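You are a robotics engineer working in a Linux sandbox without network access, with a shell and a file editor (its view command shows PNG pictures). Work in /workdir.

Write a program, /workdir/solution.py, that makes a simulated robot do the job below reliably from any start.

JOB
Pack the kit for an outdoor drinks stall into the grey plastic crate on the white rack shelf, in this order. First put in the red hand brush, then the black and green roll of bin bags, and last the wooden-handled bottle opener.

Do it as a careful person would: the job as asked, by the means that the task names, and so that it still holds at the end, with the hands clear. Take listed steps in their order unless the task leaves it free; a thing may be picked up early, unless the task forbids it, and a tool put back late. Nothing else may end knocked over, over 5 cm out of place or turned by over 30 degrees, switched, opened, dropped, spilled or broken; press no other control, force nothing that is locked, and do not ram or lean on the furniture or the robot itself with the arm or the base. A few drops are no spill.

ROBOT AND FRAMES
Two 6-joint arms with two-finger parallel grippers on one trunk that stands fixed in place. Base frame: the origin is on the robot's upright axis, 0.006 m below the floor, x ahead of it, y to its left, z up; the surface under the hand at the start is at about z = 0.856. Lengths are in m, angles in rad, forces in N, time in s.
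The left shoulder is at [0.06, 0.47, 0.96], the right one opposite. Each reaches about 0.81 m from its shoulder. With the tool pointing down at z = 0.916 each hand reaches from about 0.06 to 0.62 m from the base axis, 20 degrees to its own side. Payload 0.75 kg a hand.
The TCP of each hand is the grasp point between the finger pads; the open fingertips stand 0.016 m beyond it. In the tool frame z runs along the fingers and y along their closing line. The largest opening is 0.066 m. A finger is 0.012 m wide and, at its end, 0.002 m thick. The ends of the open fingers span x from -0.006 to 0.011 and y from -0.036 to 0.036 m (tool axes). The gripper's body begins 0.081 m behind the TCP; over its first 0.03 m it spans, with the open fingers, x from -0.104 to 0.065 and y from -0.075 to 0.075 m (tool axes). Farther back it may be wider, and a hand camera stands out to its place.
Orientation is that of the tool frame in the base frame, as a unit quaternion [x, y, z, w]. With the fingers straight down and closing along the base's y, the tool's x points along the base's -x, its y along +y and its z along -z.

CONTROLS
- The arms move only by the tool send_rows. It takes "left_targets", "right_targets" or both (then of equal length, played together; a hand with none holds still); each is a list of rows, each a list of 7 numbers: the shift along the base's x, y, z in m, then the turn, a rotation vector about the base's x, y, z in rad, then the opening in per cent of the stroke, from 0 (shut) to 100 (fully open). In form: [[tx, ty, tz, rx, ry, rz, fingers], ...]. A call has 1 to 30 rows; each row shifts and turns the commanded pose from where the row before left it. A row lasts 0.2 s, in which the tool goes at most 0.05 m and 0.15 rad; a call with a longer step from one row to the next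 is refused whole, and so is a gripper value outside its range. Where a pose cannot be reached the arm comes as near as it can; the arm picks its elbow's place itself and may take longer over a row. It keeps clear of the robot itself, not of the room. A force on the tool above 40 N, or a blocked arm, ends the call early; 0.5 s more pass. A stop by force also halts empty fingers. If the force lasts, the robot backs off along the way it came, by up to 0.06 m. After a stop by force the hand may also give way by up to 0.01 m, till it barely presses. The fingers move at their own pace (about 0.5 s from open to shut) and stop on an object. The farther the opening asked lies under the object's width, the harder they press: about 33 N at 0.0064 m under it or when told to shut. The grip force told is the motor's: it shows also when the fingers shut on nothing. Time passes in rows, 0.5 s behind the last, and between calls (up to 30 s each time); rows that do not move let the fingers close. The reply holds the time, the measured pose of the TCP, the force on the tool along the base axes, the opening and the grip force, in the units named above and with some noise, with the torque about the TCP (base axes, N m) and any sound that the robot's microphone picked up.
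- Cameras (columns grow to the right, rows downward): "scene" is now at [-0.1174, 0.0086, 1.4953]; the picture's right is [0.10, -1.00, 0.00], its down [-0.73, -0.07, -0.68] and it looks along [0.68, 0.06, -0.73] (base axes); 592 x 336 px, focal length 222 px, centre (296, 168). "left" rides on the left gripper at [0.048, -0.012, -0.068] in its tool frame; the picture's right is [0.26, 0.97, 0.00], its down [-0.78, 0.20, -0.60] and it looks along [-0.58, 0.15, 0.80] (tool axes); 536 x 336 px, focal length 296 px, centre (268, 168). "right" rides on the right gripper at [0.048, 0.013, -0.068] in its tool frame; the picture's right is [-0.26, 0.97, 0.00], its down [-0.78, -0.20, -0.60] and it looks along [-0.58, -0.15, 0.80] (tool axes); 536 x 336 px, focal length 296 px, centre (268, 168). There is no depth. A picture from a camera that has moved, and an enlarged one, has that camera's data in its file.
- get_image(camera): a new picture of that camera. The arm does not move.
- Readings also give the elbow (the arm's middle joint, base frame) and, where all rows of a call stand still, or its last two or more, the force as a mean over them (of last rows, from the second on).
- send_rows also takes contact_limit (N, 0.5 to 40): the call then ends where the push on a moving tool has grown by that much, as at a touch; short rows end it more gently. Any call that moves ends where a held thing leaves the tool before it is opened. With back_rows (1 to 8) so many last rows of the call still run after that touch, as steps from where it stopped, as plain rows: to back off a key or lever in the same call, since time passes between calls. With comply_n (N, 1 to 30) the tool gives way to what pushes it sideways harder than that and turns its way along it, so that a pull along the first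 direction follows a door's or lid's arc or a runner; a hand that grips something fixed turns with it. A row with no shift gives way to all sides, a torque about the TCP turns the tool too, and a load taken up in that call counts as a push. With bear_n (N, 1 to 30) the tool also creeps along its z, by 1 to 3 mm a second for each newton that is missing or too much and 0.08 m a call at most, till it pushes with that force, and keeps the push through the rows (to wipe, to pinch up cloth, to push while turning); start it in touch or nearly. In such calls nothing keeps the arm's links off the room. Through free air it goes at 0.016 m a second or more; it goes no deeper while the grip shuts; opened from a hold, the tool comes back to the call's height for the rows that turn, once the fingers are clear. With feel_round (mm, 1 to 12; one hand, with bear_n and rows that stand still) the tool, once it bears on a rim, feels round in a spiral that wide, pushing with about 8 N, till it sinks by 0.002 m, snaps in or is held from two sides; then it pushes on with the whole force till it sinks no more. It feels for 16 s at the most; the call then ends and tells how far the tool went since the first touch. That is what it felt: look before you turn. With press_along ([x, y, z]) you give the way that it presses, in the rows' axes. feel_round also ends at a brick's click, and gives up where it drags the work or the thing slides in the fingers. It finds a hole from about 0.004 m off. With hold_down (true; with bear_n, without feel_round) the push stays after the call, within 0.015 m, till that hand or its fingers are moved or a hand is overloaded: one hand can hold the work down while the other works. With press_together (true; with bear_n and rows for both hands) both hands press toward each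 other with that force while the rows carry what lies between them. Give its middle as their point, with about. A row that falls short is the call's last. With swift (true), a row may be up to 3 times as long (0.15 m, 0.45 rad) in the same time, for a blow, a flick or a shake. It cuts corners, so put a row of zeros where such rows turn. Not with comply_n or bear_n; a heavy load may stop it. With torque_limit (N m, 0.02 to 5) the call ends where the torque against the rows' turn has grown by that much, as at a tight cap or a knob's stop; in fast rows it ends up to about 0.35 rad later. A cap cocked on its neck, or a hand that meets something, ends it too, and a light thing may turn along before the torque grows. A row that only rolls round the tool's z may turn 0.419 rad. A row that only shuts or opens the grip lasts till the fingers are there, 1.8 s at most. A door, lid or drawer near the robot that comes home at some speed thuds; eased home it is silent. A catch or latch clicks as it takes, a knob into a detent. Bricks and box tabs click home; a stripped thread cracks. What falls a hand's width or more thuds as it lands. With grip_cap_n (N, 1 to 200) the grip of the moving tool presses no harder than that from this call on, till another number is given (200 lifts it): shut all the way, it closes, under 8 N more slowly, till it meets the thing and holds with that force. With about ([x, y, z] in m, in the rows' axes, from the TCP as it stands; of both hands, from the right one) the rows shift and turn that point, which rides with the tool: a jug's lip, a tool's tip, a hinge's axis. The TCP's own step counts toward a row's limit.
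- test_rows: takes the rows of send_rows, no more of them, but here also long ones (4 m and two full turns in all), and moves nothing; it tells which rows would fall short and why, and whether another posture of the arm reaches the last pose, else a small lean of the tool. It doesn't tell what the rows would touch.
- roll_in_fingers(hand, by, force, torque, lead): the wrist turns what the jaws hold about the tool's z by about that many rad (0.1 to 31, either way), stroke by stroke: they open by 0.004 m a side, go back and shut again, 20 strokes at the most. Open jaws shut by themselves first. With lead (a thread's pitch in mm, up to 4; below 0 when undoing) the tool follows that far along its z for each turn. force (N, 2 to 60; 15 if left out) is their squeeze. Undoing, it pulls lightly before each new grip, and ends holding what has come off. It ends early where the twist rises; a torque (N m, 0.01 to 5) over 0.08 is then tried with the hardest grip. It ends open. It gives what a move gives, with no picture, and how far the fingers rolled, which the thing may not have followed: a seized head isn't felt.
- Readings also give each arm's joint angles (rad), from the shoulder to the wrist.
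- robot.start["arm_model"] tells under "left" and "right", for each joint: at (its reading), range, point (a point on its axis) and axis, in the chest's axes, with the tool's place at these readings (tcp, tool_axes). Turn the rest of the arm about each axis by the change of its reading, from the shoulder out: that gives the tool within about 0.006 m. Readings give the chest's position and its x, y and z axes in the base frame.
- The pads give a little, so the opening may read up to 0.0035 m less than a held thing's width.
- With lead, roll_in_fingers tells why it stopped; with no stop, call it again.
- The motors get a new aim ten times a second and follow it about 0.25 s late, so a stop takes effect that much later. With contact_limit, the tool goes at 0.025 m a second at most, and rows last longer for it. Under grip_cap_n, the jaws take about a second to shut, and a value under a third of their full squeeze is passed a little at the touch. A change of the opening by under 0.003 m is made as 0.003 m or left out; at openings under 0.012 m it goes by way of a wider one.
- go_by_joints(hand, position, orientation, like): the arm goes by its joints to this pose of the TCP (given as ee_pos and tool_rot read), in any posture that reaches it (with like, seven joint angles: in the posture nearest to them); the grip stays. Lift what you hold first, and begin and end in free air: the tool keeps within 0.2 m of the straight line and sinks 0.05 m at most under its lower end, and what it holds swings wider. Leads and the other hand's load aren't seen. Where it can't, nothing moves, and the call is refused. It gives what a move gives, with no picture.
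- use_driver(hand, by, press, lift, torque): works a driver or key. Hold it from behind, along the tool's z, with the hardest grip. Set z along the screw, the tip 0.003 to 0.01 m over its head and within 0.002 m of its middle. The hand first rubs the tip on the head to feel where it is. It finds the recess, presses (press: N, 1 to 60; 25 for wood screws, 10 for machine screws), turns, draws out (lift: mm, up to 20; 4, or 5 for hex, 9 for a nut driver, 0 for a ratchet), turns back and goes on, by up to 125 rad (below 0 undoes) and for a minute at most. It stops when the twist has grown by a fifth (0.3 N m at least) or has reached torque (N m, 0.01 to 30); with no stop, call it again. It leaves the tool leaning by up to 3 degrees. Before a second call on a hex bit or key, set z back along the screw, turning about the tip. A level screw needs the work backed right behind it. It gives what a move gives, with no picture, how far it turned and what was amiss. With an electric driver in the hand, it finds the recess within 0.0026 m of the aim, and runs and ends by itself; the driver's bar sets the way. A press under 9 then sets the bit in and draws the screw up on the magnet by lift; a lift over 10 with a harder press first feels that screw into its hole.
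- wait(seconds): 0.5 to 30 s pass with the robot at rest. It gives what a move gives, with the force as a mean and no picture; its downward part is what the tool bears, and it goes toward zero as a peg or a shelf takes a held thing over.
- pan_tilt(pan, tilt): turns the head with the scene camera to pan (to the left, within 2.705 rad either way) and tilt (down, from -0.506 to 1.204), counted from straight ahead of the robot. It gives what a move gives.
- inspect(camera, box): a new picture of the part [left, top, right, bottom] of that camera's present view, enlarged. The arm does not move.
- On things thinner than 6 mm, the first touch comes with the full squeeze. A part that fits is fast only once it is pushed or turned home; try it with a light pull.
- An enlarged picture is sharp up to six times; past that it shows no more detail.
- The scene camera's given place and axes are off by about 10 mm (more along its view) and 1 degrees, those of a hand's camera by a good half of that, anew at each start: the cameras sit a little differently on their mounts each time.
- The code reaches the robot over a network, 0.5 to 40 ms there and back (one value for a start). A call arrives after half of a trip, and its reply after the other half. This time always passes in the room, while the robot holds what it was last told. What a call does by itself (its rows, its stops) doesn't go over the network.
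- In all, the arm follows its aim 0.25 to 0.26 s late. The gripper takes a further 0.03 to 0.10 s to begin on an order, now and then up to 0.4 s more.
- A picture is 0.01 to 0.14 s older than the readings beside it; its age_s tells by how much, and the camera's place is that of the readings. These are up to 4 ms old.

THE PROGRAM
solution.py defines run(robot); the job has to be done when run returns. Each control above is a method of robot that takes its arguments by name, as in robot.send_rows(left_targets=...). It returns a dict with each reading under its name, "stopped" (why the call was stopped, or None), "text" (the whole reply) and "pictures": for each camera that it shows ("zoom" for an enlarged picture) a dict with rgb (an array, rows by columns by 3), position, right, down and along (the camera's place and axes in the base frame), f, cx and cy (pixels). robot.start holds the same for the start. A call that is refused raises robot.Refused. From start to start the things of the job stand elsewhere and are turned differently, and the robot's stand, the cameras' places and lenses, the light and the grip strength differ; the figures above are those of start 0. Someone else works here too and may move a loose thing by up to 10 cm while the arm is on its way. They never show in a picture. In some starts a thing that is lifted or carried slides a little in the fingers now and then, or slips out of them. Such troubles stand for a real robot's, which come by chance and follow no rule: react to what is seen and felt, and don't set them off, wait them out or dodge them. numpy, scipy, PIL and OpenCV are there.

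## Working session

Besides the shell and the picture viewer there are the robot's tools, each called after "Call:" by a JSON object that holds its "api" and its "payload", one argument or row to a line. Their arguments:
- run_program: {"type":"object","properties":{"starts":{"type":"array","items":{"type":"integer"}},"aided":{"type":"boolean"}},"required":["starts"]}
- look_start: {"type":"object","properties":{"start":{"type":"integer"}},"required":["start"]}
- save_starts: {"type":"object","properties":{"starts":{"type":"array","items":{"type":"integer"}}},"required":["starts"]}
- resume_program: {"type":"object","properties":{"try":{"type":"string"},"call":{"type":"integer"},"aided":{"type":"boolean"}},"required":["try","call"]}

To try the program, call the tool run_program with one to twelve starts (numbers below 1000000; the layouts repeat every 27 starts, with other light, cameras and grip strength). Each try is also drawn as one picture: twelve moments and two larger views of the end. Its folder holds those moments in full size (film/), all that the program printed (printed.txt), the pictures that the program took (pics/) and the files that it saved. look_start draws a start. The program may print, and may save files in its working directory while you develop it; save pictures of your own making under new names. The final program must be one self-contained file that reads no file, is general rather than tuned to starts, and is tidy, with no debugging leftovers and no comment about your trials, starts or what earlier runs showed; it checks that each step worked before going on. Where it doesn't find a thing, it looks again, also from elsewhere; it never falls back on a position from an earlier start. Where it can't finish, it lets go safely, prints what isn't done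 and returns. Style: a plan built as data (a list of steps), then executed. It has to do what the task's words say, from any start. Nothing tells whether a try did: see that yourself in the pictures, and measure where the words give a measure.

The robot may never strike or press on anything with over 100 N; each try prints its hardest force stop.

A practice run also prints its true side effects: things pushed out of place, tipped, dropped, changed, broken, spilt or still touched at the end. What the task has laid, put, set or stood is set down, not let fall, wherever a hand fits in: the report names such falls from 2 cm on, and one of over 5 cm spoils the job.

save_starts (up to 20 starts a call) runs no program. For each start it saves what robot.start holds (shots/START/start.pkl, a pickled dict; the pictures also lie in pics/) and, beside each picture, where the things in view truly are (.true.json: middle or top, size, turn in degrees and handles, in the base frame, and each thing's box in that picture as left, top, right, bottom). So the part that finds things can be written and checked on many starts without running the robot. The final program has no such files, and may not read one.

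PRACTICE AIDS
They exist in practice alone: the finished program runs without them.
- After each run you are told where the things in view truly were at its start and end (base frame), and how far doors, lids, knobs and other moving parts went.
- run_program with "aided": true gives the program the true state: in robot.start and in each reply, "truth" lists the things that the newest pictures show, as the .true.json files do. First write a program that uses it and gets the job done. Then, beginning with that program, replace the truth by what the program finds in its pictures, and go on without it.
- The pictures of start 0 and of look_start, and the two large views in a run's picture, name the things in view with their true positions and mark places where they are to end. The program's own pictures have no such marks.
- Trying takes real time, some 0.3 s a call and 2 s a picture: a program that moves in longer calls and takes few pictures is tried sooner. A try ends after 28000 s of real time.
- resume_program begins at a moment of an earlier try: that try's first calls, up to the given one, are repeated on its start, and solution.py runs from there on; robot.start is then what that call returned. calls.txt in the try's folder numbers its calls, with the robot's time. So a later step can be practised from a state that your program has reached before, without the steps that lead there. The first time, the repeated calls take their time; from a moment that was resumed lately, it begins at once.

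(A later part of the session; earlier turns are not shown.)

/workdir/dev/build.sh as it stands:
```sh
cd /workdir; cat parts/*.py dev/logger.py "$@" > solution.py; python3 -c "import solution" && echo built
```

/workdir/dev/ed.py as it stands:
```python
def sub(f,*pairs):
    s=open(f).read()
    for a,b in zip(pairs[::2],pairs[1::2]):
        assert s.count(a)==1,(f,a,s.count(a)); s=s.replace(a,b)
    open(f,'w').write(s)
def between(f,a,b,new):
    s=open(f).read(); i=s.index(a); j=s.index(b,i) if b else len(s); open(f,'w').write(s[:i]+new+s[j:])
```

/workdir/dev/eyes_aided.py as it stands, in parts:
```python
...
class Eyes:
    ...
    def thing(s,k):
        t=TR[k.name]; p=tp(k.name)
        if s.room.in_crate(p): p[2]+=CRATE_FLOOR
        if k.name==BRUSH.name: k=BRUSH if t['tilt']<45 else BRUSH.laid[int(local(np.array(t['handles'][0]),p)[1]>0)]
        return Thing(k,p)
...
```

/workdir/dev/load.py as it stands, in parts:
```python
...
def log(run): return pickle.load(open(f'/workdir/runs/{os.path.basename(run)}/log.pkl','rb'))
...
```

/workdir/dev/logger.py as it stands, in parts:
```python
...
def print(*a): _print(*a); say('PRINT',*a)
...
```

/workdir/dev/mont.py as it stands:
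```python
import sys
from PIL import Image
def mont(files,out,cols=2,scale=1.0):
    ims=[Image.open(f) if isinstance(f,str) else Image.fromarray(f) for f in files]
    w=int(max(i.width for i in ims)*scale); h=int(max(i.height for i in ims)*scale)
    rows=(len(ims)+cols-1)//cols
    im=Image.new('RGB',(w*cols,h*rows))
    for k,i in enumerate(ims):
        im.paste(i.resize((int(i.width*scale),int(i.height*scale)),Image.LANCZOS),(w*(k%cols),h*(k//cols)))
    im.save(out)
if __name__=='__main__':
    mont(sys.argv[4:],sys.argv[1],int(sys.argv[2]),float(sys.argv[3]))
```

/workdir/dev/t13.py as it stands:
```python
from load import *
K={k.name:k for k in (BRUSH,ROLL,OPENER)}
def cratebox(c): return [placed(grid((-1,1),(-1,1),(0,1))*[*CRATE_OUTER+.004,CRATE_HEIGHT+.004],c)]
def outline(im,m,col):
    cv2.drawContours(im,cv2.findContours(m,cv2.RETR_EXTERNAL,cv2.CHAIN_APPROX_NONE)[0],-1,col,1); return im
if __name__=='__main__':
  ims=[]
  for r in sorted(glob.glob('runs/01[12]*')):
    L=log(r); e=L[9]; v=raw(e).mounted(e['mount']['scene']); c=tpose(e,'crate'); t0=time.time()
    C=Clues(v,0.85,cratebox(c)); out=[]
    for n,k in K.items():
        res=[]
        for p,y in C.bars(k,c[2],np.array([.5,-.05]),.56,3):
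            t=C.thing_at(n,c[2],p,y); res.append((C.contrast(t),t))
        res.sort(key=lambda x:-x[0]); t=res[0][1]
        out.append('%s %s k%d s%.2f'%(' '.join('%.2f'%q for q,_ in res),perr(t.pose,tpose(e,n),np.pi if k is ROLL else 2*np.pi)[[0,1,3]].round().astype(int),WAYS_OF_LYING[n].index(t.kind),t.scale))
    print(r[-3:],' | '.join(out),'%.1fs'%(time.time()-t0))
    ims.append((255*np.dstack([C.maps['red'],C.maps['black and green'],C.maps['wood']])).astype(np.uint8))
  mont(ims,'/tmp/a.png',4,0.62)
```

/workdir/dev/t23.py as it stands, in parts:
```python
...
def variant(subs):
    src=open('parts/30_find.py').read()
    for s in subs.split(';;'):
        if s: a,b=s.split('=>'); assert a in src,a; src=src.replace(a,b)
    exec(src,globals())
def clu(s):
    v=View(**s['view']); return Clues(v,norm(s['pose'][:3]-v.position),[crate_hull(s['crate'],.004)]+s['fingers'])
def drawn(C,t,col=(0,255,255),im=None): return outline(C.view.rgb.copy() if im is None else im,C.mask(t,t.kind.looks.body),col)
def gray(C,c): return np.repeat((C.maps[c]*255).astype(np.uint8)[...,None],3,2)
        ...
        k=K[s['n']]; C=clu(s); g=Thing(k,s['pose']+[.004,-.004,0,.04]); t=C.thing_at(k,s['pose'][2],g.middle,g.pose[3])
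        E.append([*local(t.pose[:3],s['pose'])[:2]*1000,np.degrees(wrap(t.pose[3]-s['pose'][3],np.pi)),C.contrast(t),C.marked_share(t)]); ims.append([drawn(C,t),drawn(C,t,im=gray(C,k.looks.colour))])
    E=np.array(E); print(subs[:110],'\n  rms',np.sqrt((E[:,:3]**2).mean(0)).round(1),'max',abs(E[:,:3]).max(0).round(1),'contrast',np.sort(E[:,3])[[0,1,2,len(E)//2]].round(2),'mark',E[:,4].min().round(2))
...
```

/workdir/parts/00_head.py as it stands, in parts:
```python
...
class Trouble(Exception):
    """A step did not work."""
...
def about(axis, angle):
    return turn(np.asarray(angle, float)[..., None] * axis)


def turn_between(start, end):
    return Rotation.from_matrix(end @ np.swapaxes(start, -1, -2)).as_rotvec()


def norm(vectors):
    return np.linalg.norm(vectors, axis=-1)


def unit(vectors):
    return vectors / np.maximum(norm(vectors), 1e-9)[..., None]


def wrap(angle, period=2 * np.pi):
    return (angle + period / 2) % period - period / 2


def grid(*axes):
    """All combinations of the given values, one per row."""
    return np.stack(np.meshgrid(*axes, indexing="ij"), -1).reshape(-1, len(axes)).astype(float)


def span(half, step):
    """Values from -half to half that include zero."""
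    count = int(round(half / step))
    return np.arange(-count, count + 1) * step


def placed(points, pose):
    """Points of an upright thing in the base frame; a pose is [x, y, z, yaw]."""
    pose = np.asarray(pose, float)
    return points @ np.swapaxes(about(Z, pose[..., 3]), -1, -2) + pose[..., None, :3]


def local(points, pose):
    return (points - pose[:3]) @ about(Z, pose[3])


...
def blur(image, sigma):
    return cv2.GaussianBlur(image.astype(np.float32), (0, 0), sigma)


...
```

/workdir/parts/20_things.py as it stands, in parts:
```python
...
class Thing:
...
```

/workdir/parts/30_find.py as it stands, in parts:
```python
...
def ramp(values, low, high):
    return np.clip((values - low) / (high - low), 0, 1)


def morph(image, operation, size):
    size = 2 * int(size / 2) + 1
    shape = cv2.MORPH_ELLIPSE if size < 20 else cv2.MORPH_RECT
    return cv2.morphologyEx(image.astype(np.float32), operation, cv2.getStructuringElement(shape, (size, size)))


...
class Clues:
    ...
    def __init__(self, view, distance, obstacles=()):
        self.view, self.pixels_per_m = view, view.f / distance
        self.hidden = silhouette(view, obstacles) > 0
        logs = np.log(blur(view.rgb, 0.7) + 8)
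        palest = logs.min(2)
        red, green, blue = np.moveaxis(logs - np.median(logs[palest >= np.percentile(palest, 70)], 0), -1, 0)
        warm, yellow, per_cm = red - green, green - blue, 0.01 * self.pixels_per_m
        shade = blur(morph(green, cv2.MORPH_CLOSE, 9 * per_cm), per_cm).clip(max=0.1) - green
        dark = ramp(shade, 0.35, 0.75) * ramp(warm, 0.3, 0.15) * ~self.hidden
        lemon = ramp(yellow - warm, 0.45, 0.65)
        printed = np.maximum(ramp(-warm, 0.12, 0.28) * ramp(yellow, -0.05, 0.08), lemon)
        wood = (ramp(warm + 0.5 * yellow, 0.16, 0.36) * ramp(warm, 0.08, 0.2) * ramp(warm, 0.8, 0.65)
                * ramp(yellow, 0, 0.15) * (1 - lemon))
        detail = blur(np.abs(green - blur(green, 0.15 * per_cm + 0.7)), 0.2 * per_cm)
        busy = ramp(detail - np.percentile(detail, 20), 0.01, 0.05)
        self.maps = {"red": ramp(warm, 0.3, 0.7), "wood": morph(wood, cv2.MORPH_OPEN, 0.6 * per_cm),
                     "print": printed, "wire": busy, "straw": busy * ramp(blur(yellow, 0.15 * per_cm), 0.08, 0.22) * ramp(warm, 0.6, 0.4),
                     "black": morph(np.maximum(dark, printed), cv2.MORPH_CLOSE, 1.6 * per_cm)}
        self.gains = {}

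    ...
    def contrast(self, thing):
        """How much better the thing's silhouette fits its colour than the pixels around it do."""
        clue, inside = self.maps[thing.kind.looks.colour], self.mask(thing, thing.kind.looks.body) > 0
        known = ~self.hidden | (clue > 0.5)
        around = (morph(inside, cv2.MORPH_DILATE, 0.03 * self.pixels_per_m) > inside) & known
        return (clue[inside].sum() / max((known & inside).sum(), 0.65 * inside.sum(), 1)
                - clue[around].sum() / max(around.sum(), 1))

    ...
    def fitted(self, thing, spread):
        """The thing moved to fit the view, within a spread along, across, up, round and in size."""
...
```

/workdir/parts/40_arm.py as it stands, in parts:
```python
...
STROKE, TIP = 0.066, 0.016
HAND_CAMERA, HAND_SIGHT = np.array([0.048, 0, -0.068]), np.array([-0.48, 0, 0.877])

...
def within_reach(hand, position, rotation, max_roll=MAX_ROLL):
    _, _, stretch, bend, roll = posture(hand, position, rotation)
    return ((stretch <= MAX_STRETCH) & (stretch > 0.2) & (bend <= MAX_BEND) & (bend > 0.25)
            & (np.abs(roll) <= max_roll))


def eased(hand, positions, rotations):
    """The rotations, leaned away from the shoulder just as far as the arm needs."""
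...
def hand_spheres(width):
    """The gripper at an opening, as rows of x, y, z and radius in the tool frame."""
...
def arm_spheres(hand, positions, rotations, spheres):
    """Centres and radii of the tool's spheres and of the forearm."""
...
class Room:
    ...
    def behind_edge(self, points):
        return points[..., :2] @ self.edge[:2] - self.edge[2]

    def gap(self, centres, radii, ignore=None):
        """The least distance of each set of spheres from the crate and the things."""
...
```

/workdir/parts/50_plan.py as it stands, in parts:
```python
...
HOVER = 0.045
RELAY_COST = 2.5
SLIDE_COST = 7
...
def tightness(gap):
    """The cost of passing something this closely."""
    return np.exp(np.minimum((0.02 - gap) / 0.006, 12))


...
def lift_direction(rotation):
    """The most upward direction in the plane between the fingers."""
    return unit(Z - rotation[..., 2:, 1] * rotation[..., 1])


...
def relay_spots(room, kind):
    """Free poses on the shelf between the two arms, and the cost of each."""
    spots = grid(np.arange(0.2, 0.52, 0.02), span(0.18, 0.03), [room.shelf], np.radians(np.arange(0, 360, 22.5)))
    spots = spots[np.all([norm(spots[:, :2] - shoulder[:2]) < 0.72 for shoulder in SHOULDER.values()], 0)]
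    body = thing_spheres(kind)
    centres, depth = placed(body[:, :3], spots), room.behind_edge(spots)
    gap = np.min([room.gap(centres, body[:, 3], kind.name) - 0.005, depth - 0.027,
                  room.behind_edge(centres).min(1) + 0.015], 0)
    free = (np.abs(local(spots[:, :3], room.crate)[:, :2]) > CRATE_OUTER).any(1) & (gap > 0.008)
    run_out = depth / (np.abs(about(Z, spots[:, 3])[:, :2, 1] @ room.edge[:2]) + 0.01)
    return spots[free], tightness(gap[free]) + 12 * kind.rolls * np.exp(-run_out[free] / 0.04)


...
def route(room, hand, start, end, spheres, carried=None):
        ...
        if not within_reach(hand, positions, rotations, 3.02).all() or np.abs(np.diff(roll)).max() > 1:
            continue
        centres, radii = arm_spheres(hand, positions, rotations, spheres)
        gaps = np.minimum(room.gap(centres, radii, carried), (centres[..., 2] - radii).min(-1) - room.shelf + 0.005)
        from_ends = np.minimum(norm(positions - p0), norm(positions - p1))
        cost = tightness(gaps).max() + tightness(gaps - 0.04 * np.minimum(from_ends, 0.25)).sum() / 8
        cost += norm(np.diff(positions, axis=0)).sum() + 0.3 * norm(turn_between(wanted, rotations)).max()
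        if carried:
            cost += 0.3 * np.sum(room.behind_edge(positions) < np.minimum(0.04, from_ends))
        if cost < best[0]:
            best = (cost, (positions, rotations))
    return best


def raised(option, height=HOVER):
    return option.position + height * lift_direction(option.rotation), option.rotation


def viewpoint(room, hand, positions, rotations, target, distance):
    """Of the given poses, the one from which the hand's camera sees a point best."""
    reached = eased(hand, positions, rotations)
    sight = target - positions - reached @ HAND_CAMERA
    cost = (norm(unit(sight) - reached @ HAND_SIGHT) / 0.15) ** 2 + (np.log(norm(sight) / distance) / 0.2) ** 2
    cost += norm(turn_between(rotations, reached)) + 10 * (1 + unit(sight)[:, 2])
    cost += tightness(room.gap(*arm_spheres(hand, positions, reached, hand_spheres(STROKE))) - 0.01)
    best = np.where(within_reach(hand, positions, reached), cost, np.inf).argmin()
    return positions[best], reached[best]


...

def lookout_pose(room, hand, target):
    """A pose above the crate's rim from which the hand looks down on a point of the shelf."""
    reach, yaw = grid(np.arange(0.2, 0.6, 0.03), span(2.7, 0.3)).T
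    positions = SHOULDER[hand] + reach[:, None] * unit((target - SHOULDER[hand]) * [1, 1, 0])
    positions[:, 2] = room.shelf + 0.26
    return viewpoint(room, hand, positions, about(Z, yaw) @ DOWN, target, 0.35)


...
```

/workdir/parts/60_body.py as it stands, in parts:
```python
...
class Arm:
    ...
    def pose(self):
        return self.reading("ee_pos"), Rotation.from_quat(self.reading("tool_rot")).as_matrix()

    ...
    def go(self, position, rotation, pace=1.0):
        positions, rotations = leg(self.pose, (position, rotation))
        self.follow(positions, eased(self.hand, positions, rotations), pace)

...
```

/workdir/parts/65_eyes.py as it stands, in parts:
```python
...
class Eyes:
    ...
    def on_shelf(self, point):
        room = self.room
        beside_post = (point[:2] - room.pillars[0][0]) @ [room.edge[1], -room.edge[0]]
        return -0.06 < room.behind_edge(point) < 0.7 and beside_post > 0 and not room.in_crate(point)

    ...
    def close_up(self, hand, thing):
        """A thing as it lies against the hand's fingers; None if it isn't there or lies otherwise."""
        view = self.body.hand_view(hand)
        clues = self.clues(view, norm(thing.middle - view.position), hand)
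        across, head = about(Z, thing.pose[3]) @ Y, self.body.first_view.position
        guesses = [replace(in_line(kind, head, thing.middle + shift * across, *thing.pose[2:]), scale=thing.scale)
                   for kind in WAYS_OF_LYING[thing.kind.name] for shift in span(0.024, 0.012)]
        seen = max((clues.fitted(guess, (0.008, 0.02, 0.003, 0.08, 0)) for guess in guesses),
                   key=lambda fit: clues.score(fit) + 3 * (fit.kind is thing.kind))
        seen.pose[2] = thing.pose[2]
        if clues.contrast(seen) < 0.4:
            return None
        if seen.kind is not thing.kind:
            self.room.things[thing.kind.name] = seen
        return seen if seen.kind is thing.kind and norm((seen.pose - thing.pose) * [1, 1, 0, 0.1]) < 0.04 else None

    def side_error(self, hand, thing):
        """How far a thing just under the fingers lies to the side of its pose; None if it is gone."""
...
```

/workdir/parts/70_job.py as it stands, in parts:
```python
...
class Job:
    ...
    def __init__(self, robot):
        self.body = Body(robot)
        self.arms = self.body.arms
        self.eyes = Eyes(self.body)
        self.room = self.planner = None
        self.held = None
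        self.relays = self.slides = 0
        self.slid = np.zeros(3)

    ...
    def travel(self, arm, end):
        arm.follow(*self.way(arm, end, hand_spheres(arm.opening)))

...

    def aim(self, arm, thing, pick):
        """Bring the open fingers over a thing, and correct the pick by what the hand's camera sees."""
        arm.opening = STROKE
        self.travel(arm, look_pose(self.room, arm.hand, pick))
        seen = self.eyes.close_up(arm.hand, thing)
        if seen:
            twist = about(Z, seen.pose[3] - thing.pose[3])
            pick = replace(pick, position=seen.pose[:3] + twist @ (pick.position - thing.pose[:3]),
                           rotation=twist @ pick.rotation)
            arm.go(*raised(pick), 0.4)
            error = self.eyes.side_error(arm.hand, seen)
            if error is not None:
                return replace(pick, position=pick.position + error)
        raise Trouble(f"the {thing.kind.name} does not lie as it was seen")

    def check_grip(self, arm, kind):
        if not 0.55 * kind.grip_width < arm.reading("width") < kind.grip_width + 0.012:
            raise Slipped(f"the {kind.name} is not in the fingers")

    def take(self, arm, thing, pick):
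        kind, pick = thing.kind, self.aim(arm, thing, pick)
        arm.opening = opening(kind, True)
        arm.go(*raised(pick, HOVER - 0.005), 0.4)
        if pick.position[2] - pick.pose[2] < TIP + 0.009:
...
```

View /tmp/a.png

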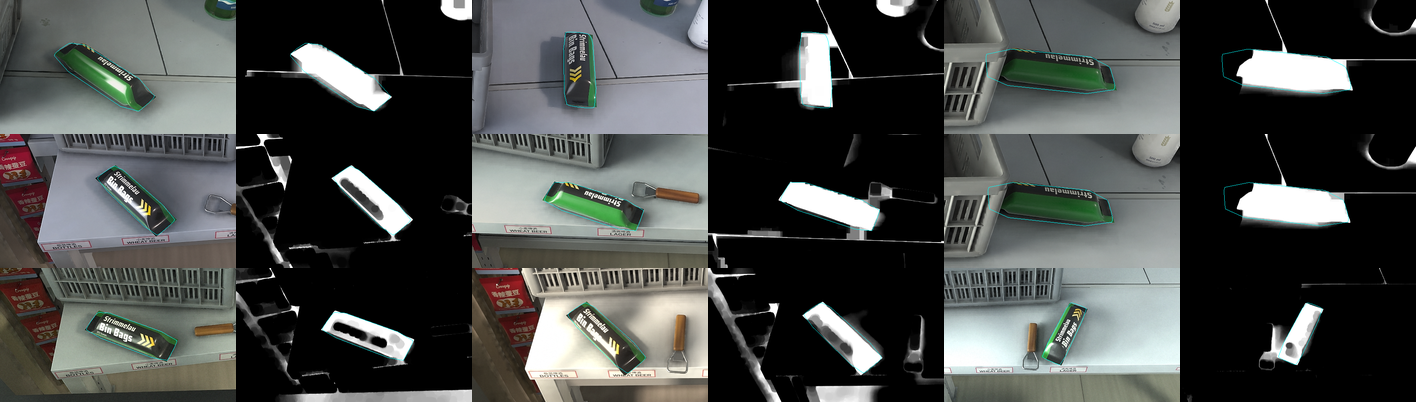

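```bash
cd /workdir && export OMP_NUM_THREADS=1 OPENBLAS_NUM_THREADS=1 && sed -i 's/ramp(shade, 0.35, 0.75)/ramp(shade, 0.5, 0.95)/' parts/30_find.py && cat > dev/t24.py <<'E'
from t23 import *
import t23
for subs in sys.argv[2:]:
    variant(subs); E=[]; ims=[]; seen=set()
    for s in S:
        if s['tag']=='zoom' or sys.argv[1] not in s['n']: continue
        key=(s['run'],s['tag'],tuple(s['pose'].round(2)))
        if key in seen: continue
        seen.add(key)
        k=K[s['n']]; C=clu(s); g=Thing(k,s['pose'],s['sc']); ac=about(Z,g.pose[3])@Y
        t=max((C.fitted(replace(g,pose=g.pose+[*ac*d,0]),(.008,.02,.003,.08,0)) for d in span(.024,.012)),key=C.score)
        E.append([*local(t.pose[:3],s['pose'])*1000,np.degrees(wrap(t.pose[3]-s['pose'][3],np.pi)),C.contrast(t)]); ims.append([drawn(C,t),drawn(C,t,im=gray(C,k.looks.colour))])
    E=np.array(E); print(subs[:110],len(E),'\n  mean',E.mean(0).round(1),'rms',np.sqrt((E[:,:4]**2).mean(0)).round(1),'max',abs(E[:,:4]).max(0).round(1),'contrast',np.sort(E[:,4])[[0,1,2,3,len(E)//2]].round(2))
mont(sum([ims[i] for i in list(np.argsort(E[:,4])[:6])+list(np.argsort(-norm(E[:,:3]))[:3])],[]),os.environ.get('O','/tmp/a.png'),6,.45)
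E
python3 dev/t24.py roll '' ; O=/tmp/b.png python3 dev/t24.py brush '' 'ramp(warm, 0.3, 0.7)=>ramp(warm, 0.15, 0.45)'; python3 dev/mont.py /tmp/a.png 1 1 /tmp/a.png /tmp/b.png
```

```text
 36 
  mean [ 1.2  2.4 -1.1  0.8  0.8] rms [10.4  7.6  3.8  3.2] max [25.3 17.5  9.   5.9] contrast [0.48 0.48 0.51 0.59 0.78]
 19 
  mean [-1.4 -0.  -2.8  0.5  0.9] rms [10.2  4.2  4.7  2.3] max [18.4 12.2 10.2  5.1] contrast [0.35 0.66 0.67 0.72 0.95]
ramp(warm, 0.3, 0.7)=>ramp(warm, 0.15, 0.45) 19 
  mean [-0.7 -0.3 -0.8  0.4  0.9] rms [10.3  4.   4.8  2.3] max [19.4 12.1 12.4  5.1] contrast [0.61 0.78 0.8  0.82 0.95]
```

View /tmp/a.png

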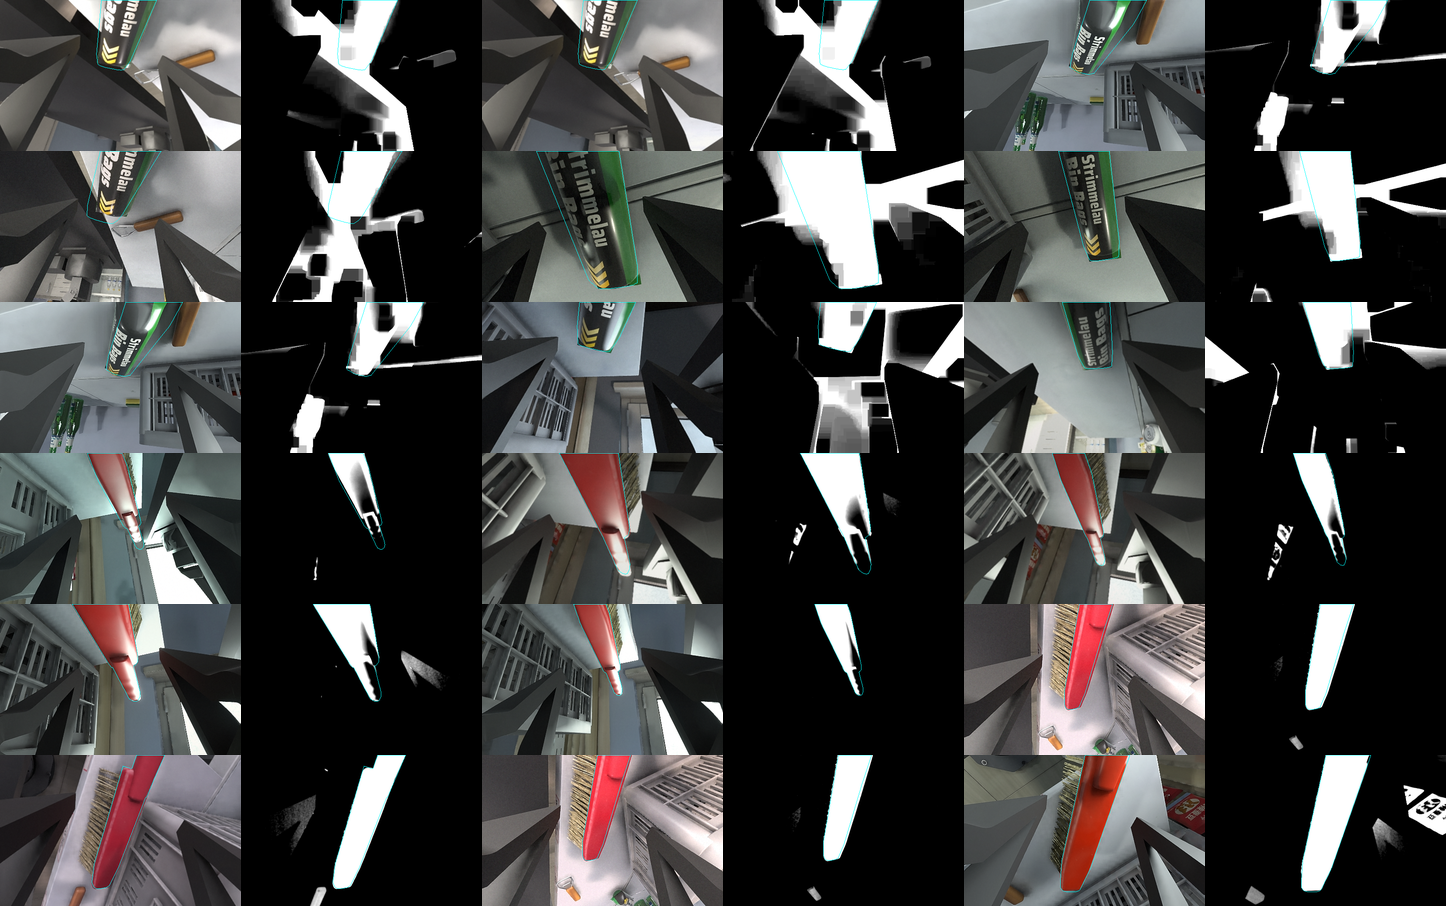

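```bash
cd /workdir && export OMP_NUM_THREADS=1 OPENBLAS_NUM_THREADS=1 && for d in runs/00[5-9]* runs/01*; do echo -n "$(basename $d|sed 's/_start/:/') $(grep -c 'Looking again.*\(left the tool\|not in the fingers\)' $d/printed.txt 2>/dev/null); "; done; echo; cat > /tmp/e.py <<'E'
import sys; sys.path.insert(0,'dev')
from ed import *
sub('parts/30_find.py','''        self.maps = {"red": ramp(warm, 0.3, 0.7), "wood": morph(wood, cv2.MORPH_OPEN, 0.6 * per_cm),
                     "print": printed, "wire": busy, "straw": busy * ramp(blur(yellow, 0.15 * per_cm), 0.08, 0.22) * ramp(warm, 0.6, 0.4),
''','''        straw = busy * ramp(blur(yellow, 0.15 * per_cm), 0.08, 0.22) * ramp(warm, 0.6, 0.4)
        self.maps = {"red": ramp(warm - yellow.clip(0, 0.2), 0.15, 0.45), "straw": straw, "print": printed, "wire": busy,
                     "wood": morph(wood, cv2.MORPH_OPEN, 0.6 * per_cm),
''')
sub('parts/40_arm.py','HAND_CAMERA, HAND_SIGHT = np.array([0.048, 0, -0.068]), np.array([-0.48, 0, 0.877])','HAND_CAMERA = np.array([0.048, 0, -0.068])')
between('parts/50_plan.py','def viewpoint(','def lookout_pose(','''def viewpoint(room, hand, positions, rotations, target, distance, angle):
    """Of the given poses, the one that has a point best at a distance from the hand's camera and an angle to the fingers."""
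    reached = eased(hand, positions, rotations)
    sight = target - positions - reached @ HAND_CAMERA
    cost = (norm(unit(sight) - reached @ about(Y, -angle) @ Z) / (0.3 * angle)) ** 2 + (np.log(norm(sight) / distance) / 0.2) ** 2
    cost += norm(turn_between(rotations, reached)) + 10 * (1 + unit(sight)[:, 2])
    cost += tightness(room.gap(*arm_spheres(hand, positions, reached, hand_spheres(STROKE))) - 0.01)
    best = np.where(within_reach(hand, positions, reached), cost, np.inf).argmin()
    return positions[best], reached[best]


def look_pose(room, hand, thing, pick):
    """A pose above a pick from which the hand's camera looks steeply on the thing's nearer end."""
    along = about(Z, thing.pose[3]) @ X
    along *= np.sign(along @ pick.rotation[:, 0])
    reach = ((placed(np.concatenate(thing.kind.looks.body), thing.pose) - pick.position) @ along).max()
    offsets = grid(np.arange(-0.08, 0.18, 0.01), (0.06, 0.075, 0.09, 0.105))
    positions = pick.position + offsets @ [along, lift_direction(pick.rotation)]
    return viewpoint(room, hand, positions, np.repeat(pick.rotation[None], len(offsets), 0),
                     pick.position + min(reach, 0.11) * along, 0.15, 0.34)


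''')
sub('parts/50_plan.py','target, 0.35)','target, 0.35, 0.5)',
'RELAY_COST = 2.5','RELAY_COST = 5',
'''    return spots[free], tightness(gap[free]) + 12 * kind.rolls * np.exp(-run_out[free] / 0.04)''',
'''    cost = tightness(gap) + 20 * np.exp(-depth / 0.04) + 10 * kind.rolls * np.exp(-run_out / 0.04)
    return spots[free], cost[free]''',
'''            cost += 0.3 * np.sum(room.behind_edge(positions) < np.minimum(0.04, from_ends))
''','''            bounce = 0.02 + 0.25 * (positions[:, 2] - room.shelf)
            cost += 0.4 * np.exp(-room.behind_edge(positions).clip(min=0) / bounce).sum()
''')
sub('parts/65_eyes.py','beside_post > 0 and','beside_post > 0.06 and','(0.008, 0.02, 0.003, 0.08, 0)','(0.015, 0.02, 0.003, 0.08, 0)')
between('parts/70_job.py','    def aim(','    def check_grip(','''    def aim(self, arm, thing, pick):
        """Bring the open fingers over a thing, and correct the pick by what the hand's camera sees.

        The head camera alone is believed once it has twice seen the thing stay where the hand's camera missed it.
        """
        believed = sum(norm(pose[:2] - thing.pose[:2]) < 0.01 for pose in self.missed) >= 2
        arm.opening = STROKE
        self.travel(arm, look_pose(self.room, arm.hand, thing, pick))
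        seen = self.eyes.close_up(arm.hand, thing) or believed and thing
        if seen:
            twist = about(Z, seen.pose[3] - thing.pose[3])
            pick = replace(pick, position=seen.pose[:3] + twist @ (pick.position - thing.pose[:3]),
                           rotation=twist @ pick.rotation)
            arm.go(*raised(pick), 0.4)
            error = self.eyes.side_error(arm.hand, seen)
            if error is not None:
                return replace(pick, position=pick.position + error)
            if believed:
                return pick
        self.missed.append(thing.pose)
        raise Trouble(f"the {thing.kind.name} does not lie as it was seen")

''')
sub('parts/70_job.py','''        self.held = None
        self.relays = self.slides = 0''','''        self.held = None
        self.missed = []
        self.relays = self.slides = 0''')
E
python3 /tmp/e.py; python3 dev/t23.py brush ''; python3 dev/t24.py brush ''; cat dev/t3.py
```

```text
005:0 0; 006:0 0; 006:1 0; 006:2 0; 006:3 0; 007:0 0; 007:12 0; 008:0 0; 008:12 0; 008:5 0; 008:7 0; 009:0 0; 010:12 0; 010:5 0; 011:13 0; 011:22 0; 011:24 1; 012:54 1; 012:55 1; 012:57 0; 012:58 7; 012:59 0; 012:63 0; 012:66 0; 012:73 0; 012:74 4; 013:104 0; 013:81 1; 013:85 0; 013:91 3; 
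 
  rms [2.5 4.3 0.4] max [5.3 8.4 0.9] contrast [0.77 0.78 0.8  0.83] mark 0.88
 19 
  mean [-1.3 -0.1 -1.6  0.5  0.9] rms [10.2  4.3  4.5  2.3] max [19.2 12.  12.   5.1] contrast [0.56 0.77 0.78 0.79 0.95]
from load import *
SL=os.environ.get("SL")
def true_room(s):
    room=Room(true_pose(s,'crate'))
    for n,k in (('brush',BRUSH),('roll',ROLL),('opener',OPENER)): room.things[k.name]=Thing(k,true_pose(s,n))
    cur=true_thing(s,'right curtain') or dict(axis=[1.,0],centre=[.6,.58]); ax=unit(np.array(cur['axis'][:2])); lat=np.array([-ax[1],ax[0]])
    post=np.array(cur['centre'][:2])+0.03*ax-0.133*lat
    room.pillars=[(post,0.06,2)]; room.edge=np.r_[ax,post@ax-0.282]; return room
def run(a):
    s,_,seed=str(a).partition('-'); s=int(s); room=true_room(s); pl=Planner(room); out=[]; order=[BRUSH,ROLL,OPENER]; t0=time.time()
    rng=np.random.default_rng([s,int(seed or 0)])
    for i,k in enumerate(order):
      if seed:
        th=room.things[k.name]; b=thing_spheres(k)
        for _ in range(99):
            p=th.pose+[*about(Z,rng.uniform(0,6.3))@X*rng.uniform(.05,.1),rng.uniform(-.3,.3)]
            if room.gap(placed(b[:,:3],p),b[:,3],k.name)>.025 and room.behind_edge(p)>.04 and (p[:2]-room.pillars[0][0])@[room.edge[1],-room.edge[0]]>.17: th.pose=p; break
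      rc=0
      for it in range(5):
        mv=pl.moves(order[i:],rc); c=least_cost(mv); sh=helpful_shift(room,order[i:],c,rc) if SL else None
        if sh is not None: out.append('c%.0f S'%c+mm(sh[:2])); room.move_crate(room.crate+[*sh,0]); continue
        if not mv: out.append(k.name+' NONE'+mm(room.things.pop(k.name).pose)); break
        h,p,d=pl.best_move(k.name,mv); rc+=15
        sp=loaded_spheres(k,p.grip); path=route(room,h,raised(p),raised(d),sp,k.name)[1]
        g=room.gap(*arm_spheres(h,*path,sp),k.name).min()
        gd=room.gap(*arm_spheres(h,d.position,d.rotation,hand_spheres(opening(k,False))),k.name); gp=room.gap(*arm_spheres(h,p.position,p.rotation,hand_spheres(opening(k,True))),k.name)
        inc=room.in_crate(d.pose); R=grips_for(k)[1][p.grip]
        out.append(f"{k.name.split()[-1][:2]} {h[0]}{'>' if inc else '~'} c{c:.0f} p{np.degrees(np.arcsin(R[0,2])):.0f} l{abs(np.degrees(np.arcsin(R[2,1]))):.0f}/{np.degrees(d.lean):.0f} g{min(gp,g,gd)*1000:.0f}"+('' if inc else f" e{room.behind_edge(d.pose)*1000:.0f}@{abs(np.degrees(wrap(d.pose[3],np.pi))):.0f}"))
        room.things[k.name]=Thing(packed_kind(k,d.lean) if inc else k,d.pose)
        if inc: break
    print(a,' | '.join(out),f'{time.time()-t0:.0f}s',flush=True)
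if __name__=='__main__':
    from multiprocessing import Pool
    with Pool(2) as P: P.map(run,sys.argv[1:] or range(27),1)
```

```bash
cd /workdir && export OMP_NUM_THREADS=1 OPENBLAS_NUM_THREADS=1 && SL=1 timeout 570 python3 dev/t3.py | sort -n
```

```text
0 br l> c28 p-10 l9/-49 g11 | ba r~ c17 p0 l0/0 g32 e89@23 | ba l> c9 p-30 l9/9 g17 | op l> c3 p-20 l9/-9 g18 14s
1 br l> c34 p-20 l0/32 g18 | ba r~ c30 p10 l0/0 g31 e113@45 | ba l> c23 p-20 l9/-26 g11 | op r~ c14 p0 l0/0 g36 e113@90 | op l> c7 p-20 l9/0 g9 13s
2 br l> c24 p-10 l9/-43 g17 | ba r> c19 p30 l0/0 g14 | op r~ c12 p20 l0/0 g21 e71@68 | op l> c3 p20 l0/0 g20 21s
3 br l> c38 p-20 l9/-43 g13 | ba r~ c24 p-20 l0/0 g31 e84@45 | ba l> c14 p30 l9/-9 g15 | op r~ c9 p0 l0/0 g38 e110@68 | op l> c8 p-10 l9/0 g9 17s
4 c93 S[57 57] | br l> c46 p-10 l0/32 g26 | ba r~ c43 p0 l0/0 g24 e67@45 | ba l> c29 p-20 l0/26 g9 | op l> c11 p10 l0/-9 g4 129s
5 br l> c24 p20 l17/-49 g14 | ba r> c15 p-30 l0/-9 g12 | op r~ c10 p0 l0/0 g34 e81@90 | op l> c7 p-20 l9/0 g17 22s
6 br l> c28 p-20 l17/49 g23 | ba r~ c23 p10 l0/0 g34 e121@68 | ba l> c16 p-30 l34/9 g17 | op l> c2 p-20 l0/0 g16 12s
7 br l> c37 p-30 l26/-43 g16 | ba r~ c26 p40 l9/0 g22 e79@68 | ba l> c14 p20 l17/-9 g18 | op r~ c8 p20 l0/0 g32 e80@22 | op l> c8 p10 l0/-17 g3 17s
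8 br l> c32 p-10 l9/-49 g9 | ba r> c21 p-30 l0/-17 g9 | op r> c12 p-20 l9/0 g10 15s
9 br l> c41 p-30 l9/-32 g12 | ba r~ c31 p-10 l0/0 g31 e91@23 | ba l> c24 p-20 l9/17 g12 | op r~ c16 p10 l0/0 g28 e110@22 | op l> c9 p20 l0/-17 g5 10s
10 br r> c17 p-20 l9/-32 g18 | ba r> c13 p-20 l9/26 g11 | op r> c6 p20 l9/0 g13 12s
11 br l> c59 p30 l9/-37 g19 | ba r~ c54 p10 l0/0 g25 e112@90 | ba l> c40 p-30 l34/9 g6 | op r~ c18 p-20 l0/0 g35 e72@67 | op l> c9 p30 l9/-9 g9 80s
12 br l> c44 p-20 l9/32 g25 | ba r~ c35 p-20 l0/0 g31 e103@0 | ba l> c28 p-20 l0/-26 g9 | op r~ c16 p10 l0/0 g75 e105@68 | op l> c9 p-20 l0/0 g7 11s
13 br l> c22 p0 l0/-37 g25 | ba r~ c18 p-30 l0/0 g27 e69@68 | ba l> c5 p-20 l9/9 g26 | op l> c3 p-10 l9/9 g18 16s
14 br l> c35 p-20 l9/37 g19 | ba r~ c33 p20 l0/0 g17 e55@45 | ba l> c19 p20 l9/34 g9 | op l> c8 p-20 l9/0 g7 12s
15 br r> c30 p-20 l26/-43 g15 | ba r> c16 p-20 l9/26 g16 | op r> c11 p20 l9/-9 g7 10s
16 br l> c33 p30 l9/37 g23 | ba r~ c21 p10 l0/0 g28 e64@68 | ba l> c10 p20 l9/-17 g18 | op l> c5 p10 l9/-17 g11 19s
17 br l> c41 p-20 l17/49 g21 | ba r~ c37 p30 l0/0 g13 e83@0 | ba l> c20 p40 l0/-9 g12 | op r~ c14 p-10 l0/0 g36 e81@45 | op l> c6 p20 l0/9 g13 14s
18 br l> c16 p-10 l9/-49 g10 | ba r> c9 p-30 l0/-9 g19 | op l> c4 p20 l0/9 g12 21s
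19 br l> c56 p-10 l9/-43 g15 | ba r~ c52 p20 l26/0 g32 e81@68 | ba l> c37 p-20 l9/-17 g8 | op r~ c22 p20 l0/0 g49 e59@68 | op l> c12 p-10 l9/17 g10 44s
20 br l> c43 p-20 l9/43 g12 | ba r~ c28 p-10 l0/0 g29 e113@45 | ba l> c21 p-30 l0/-17 g9 | op r~ c11 p-10 l0/0 g34 e92@45 | op l> c4 p-20 l0/0 g17 14s
21 br l> c16 p0 l17/-49 g23 | ba r> c12 p30 l0/0 g13 | op l> c4 p-20 l9/9 g14 11s
22 c181 S[-80 0] | br l> c64 p0 l9/-43 g18 | ba r~ c60 p20 l0/0 g19 e112@90 | ba l> c50 p-30 l34/26 g7 | op r~ c21 p0 l0/0 g32 e72@68 | op l> c13 p-30 l9/0 g9 31s
23 br r> c30 p-20 l17/-43 g20 | ba r> c22 p-20 l9/26 g21 | op r> c18 p-30 l9/-9 g6 12s
24 c106 S[28 28] | br l> c23 p10 l0/37 g26 | ba r~ c21 p0 l0/0 g31 e135@68 | ba l> c12 p-40 l9/0 g18 | op l> c6 p10 l9/-9 g14 78s
25 br l> c25 p-20 l9/-37 g22 | ba r~ c21 p-30 l0/0 g16 e68@45 | ba l> c8 p-20 l9/9 g23 | op r> c5 p-20 l0/-9 g16 22s
26 br l> c26 p-10 l0/-37 g26 | ba r~ c24 p10 l0/0 g31 e81@45 | ba l> c15 p-20 l0/26 g19 | op r~ c12 p10 l0/0 g33 e117@68 | op l> c11 p-10 l9/9 g6 22s
```

```bash
cd /workdir && sh dev/build.sh && python3 -c "import ast;ast.parse(open('solution.py').read())"
```

```text
built
```

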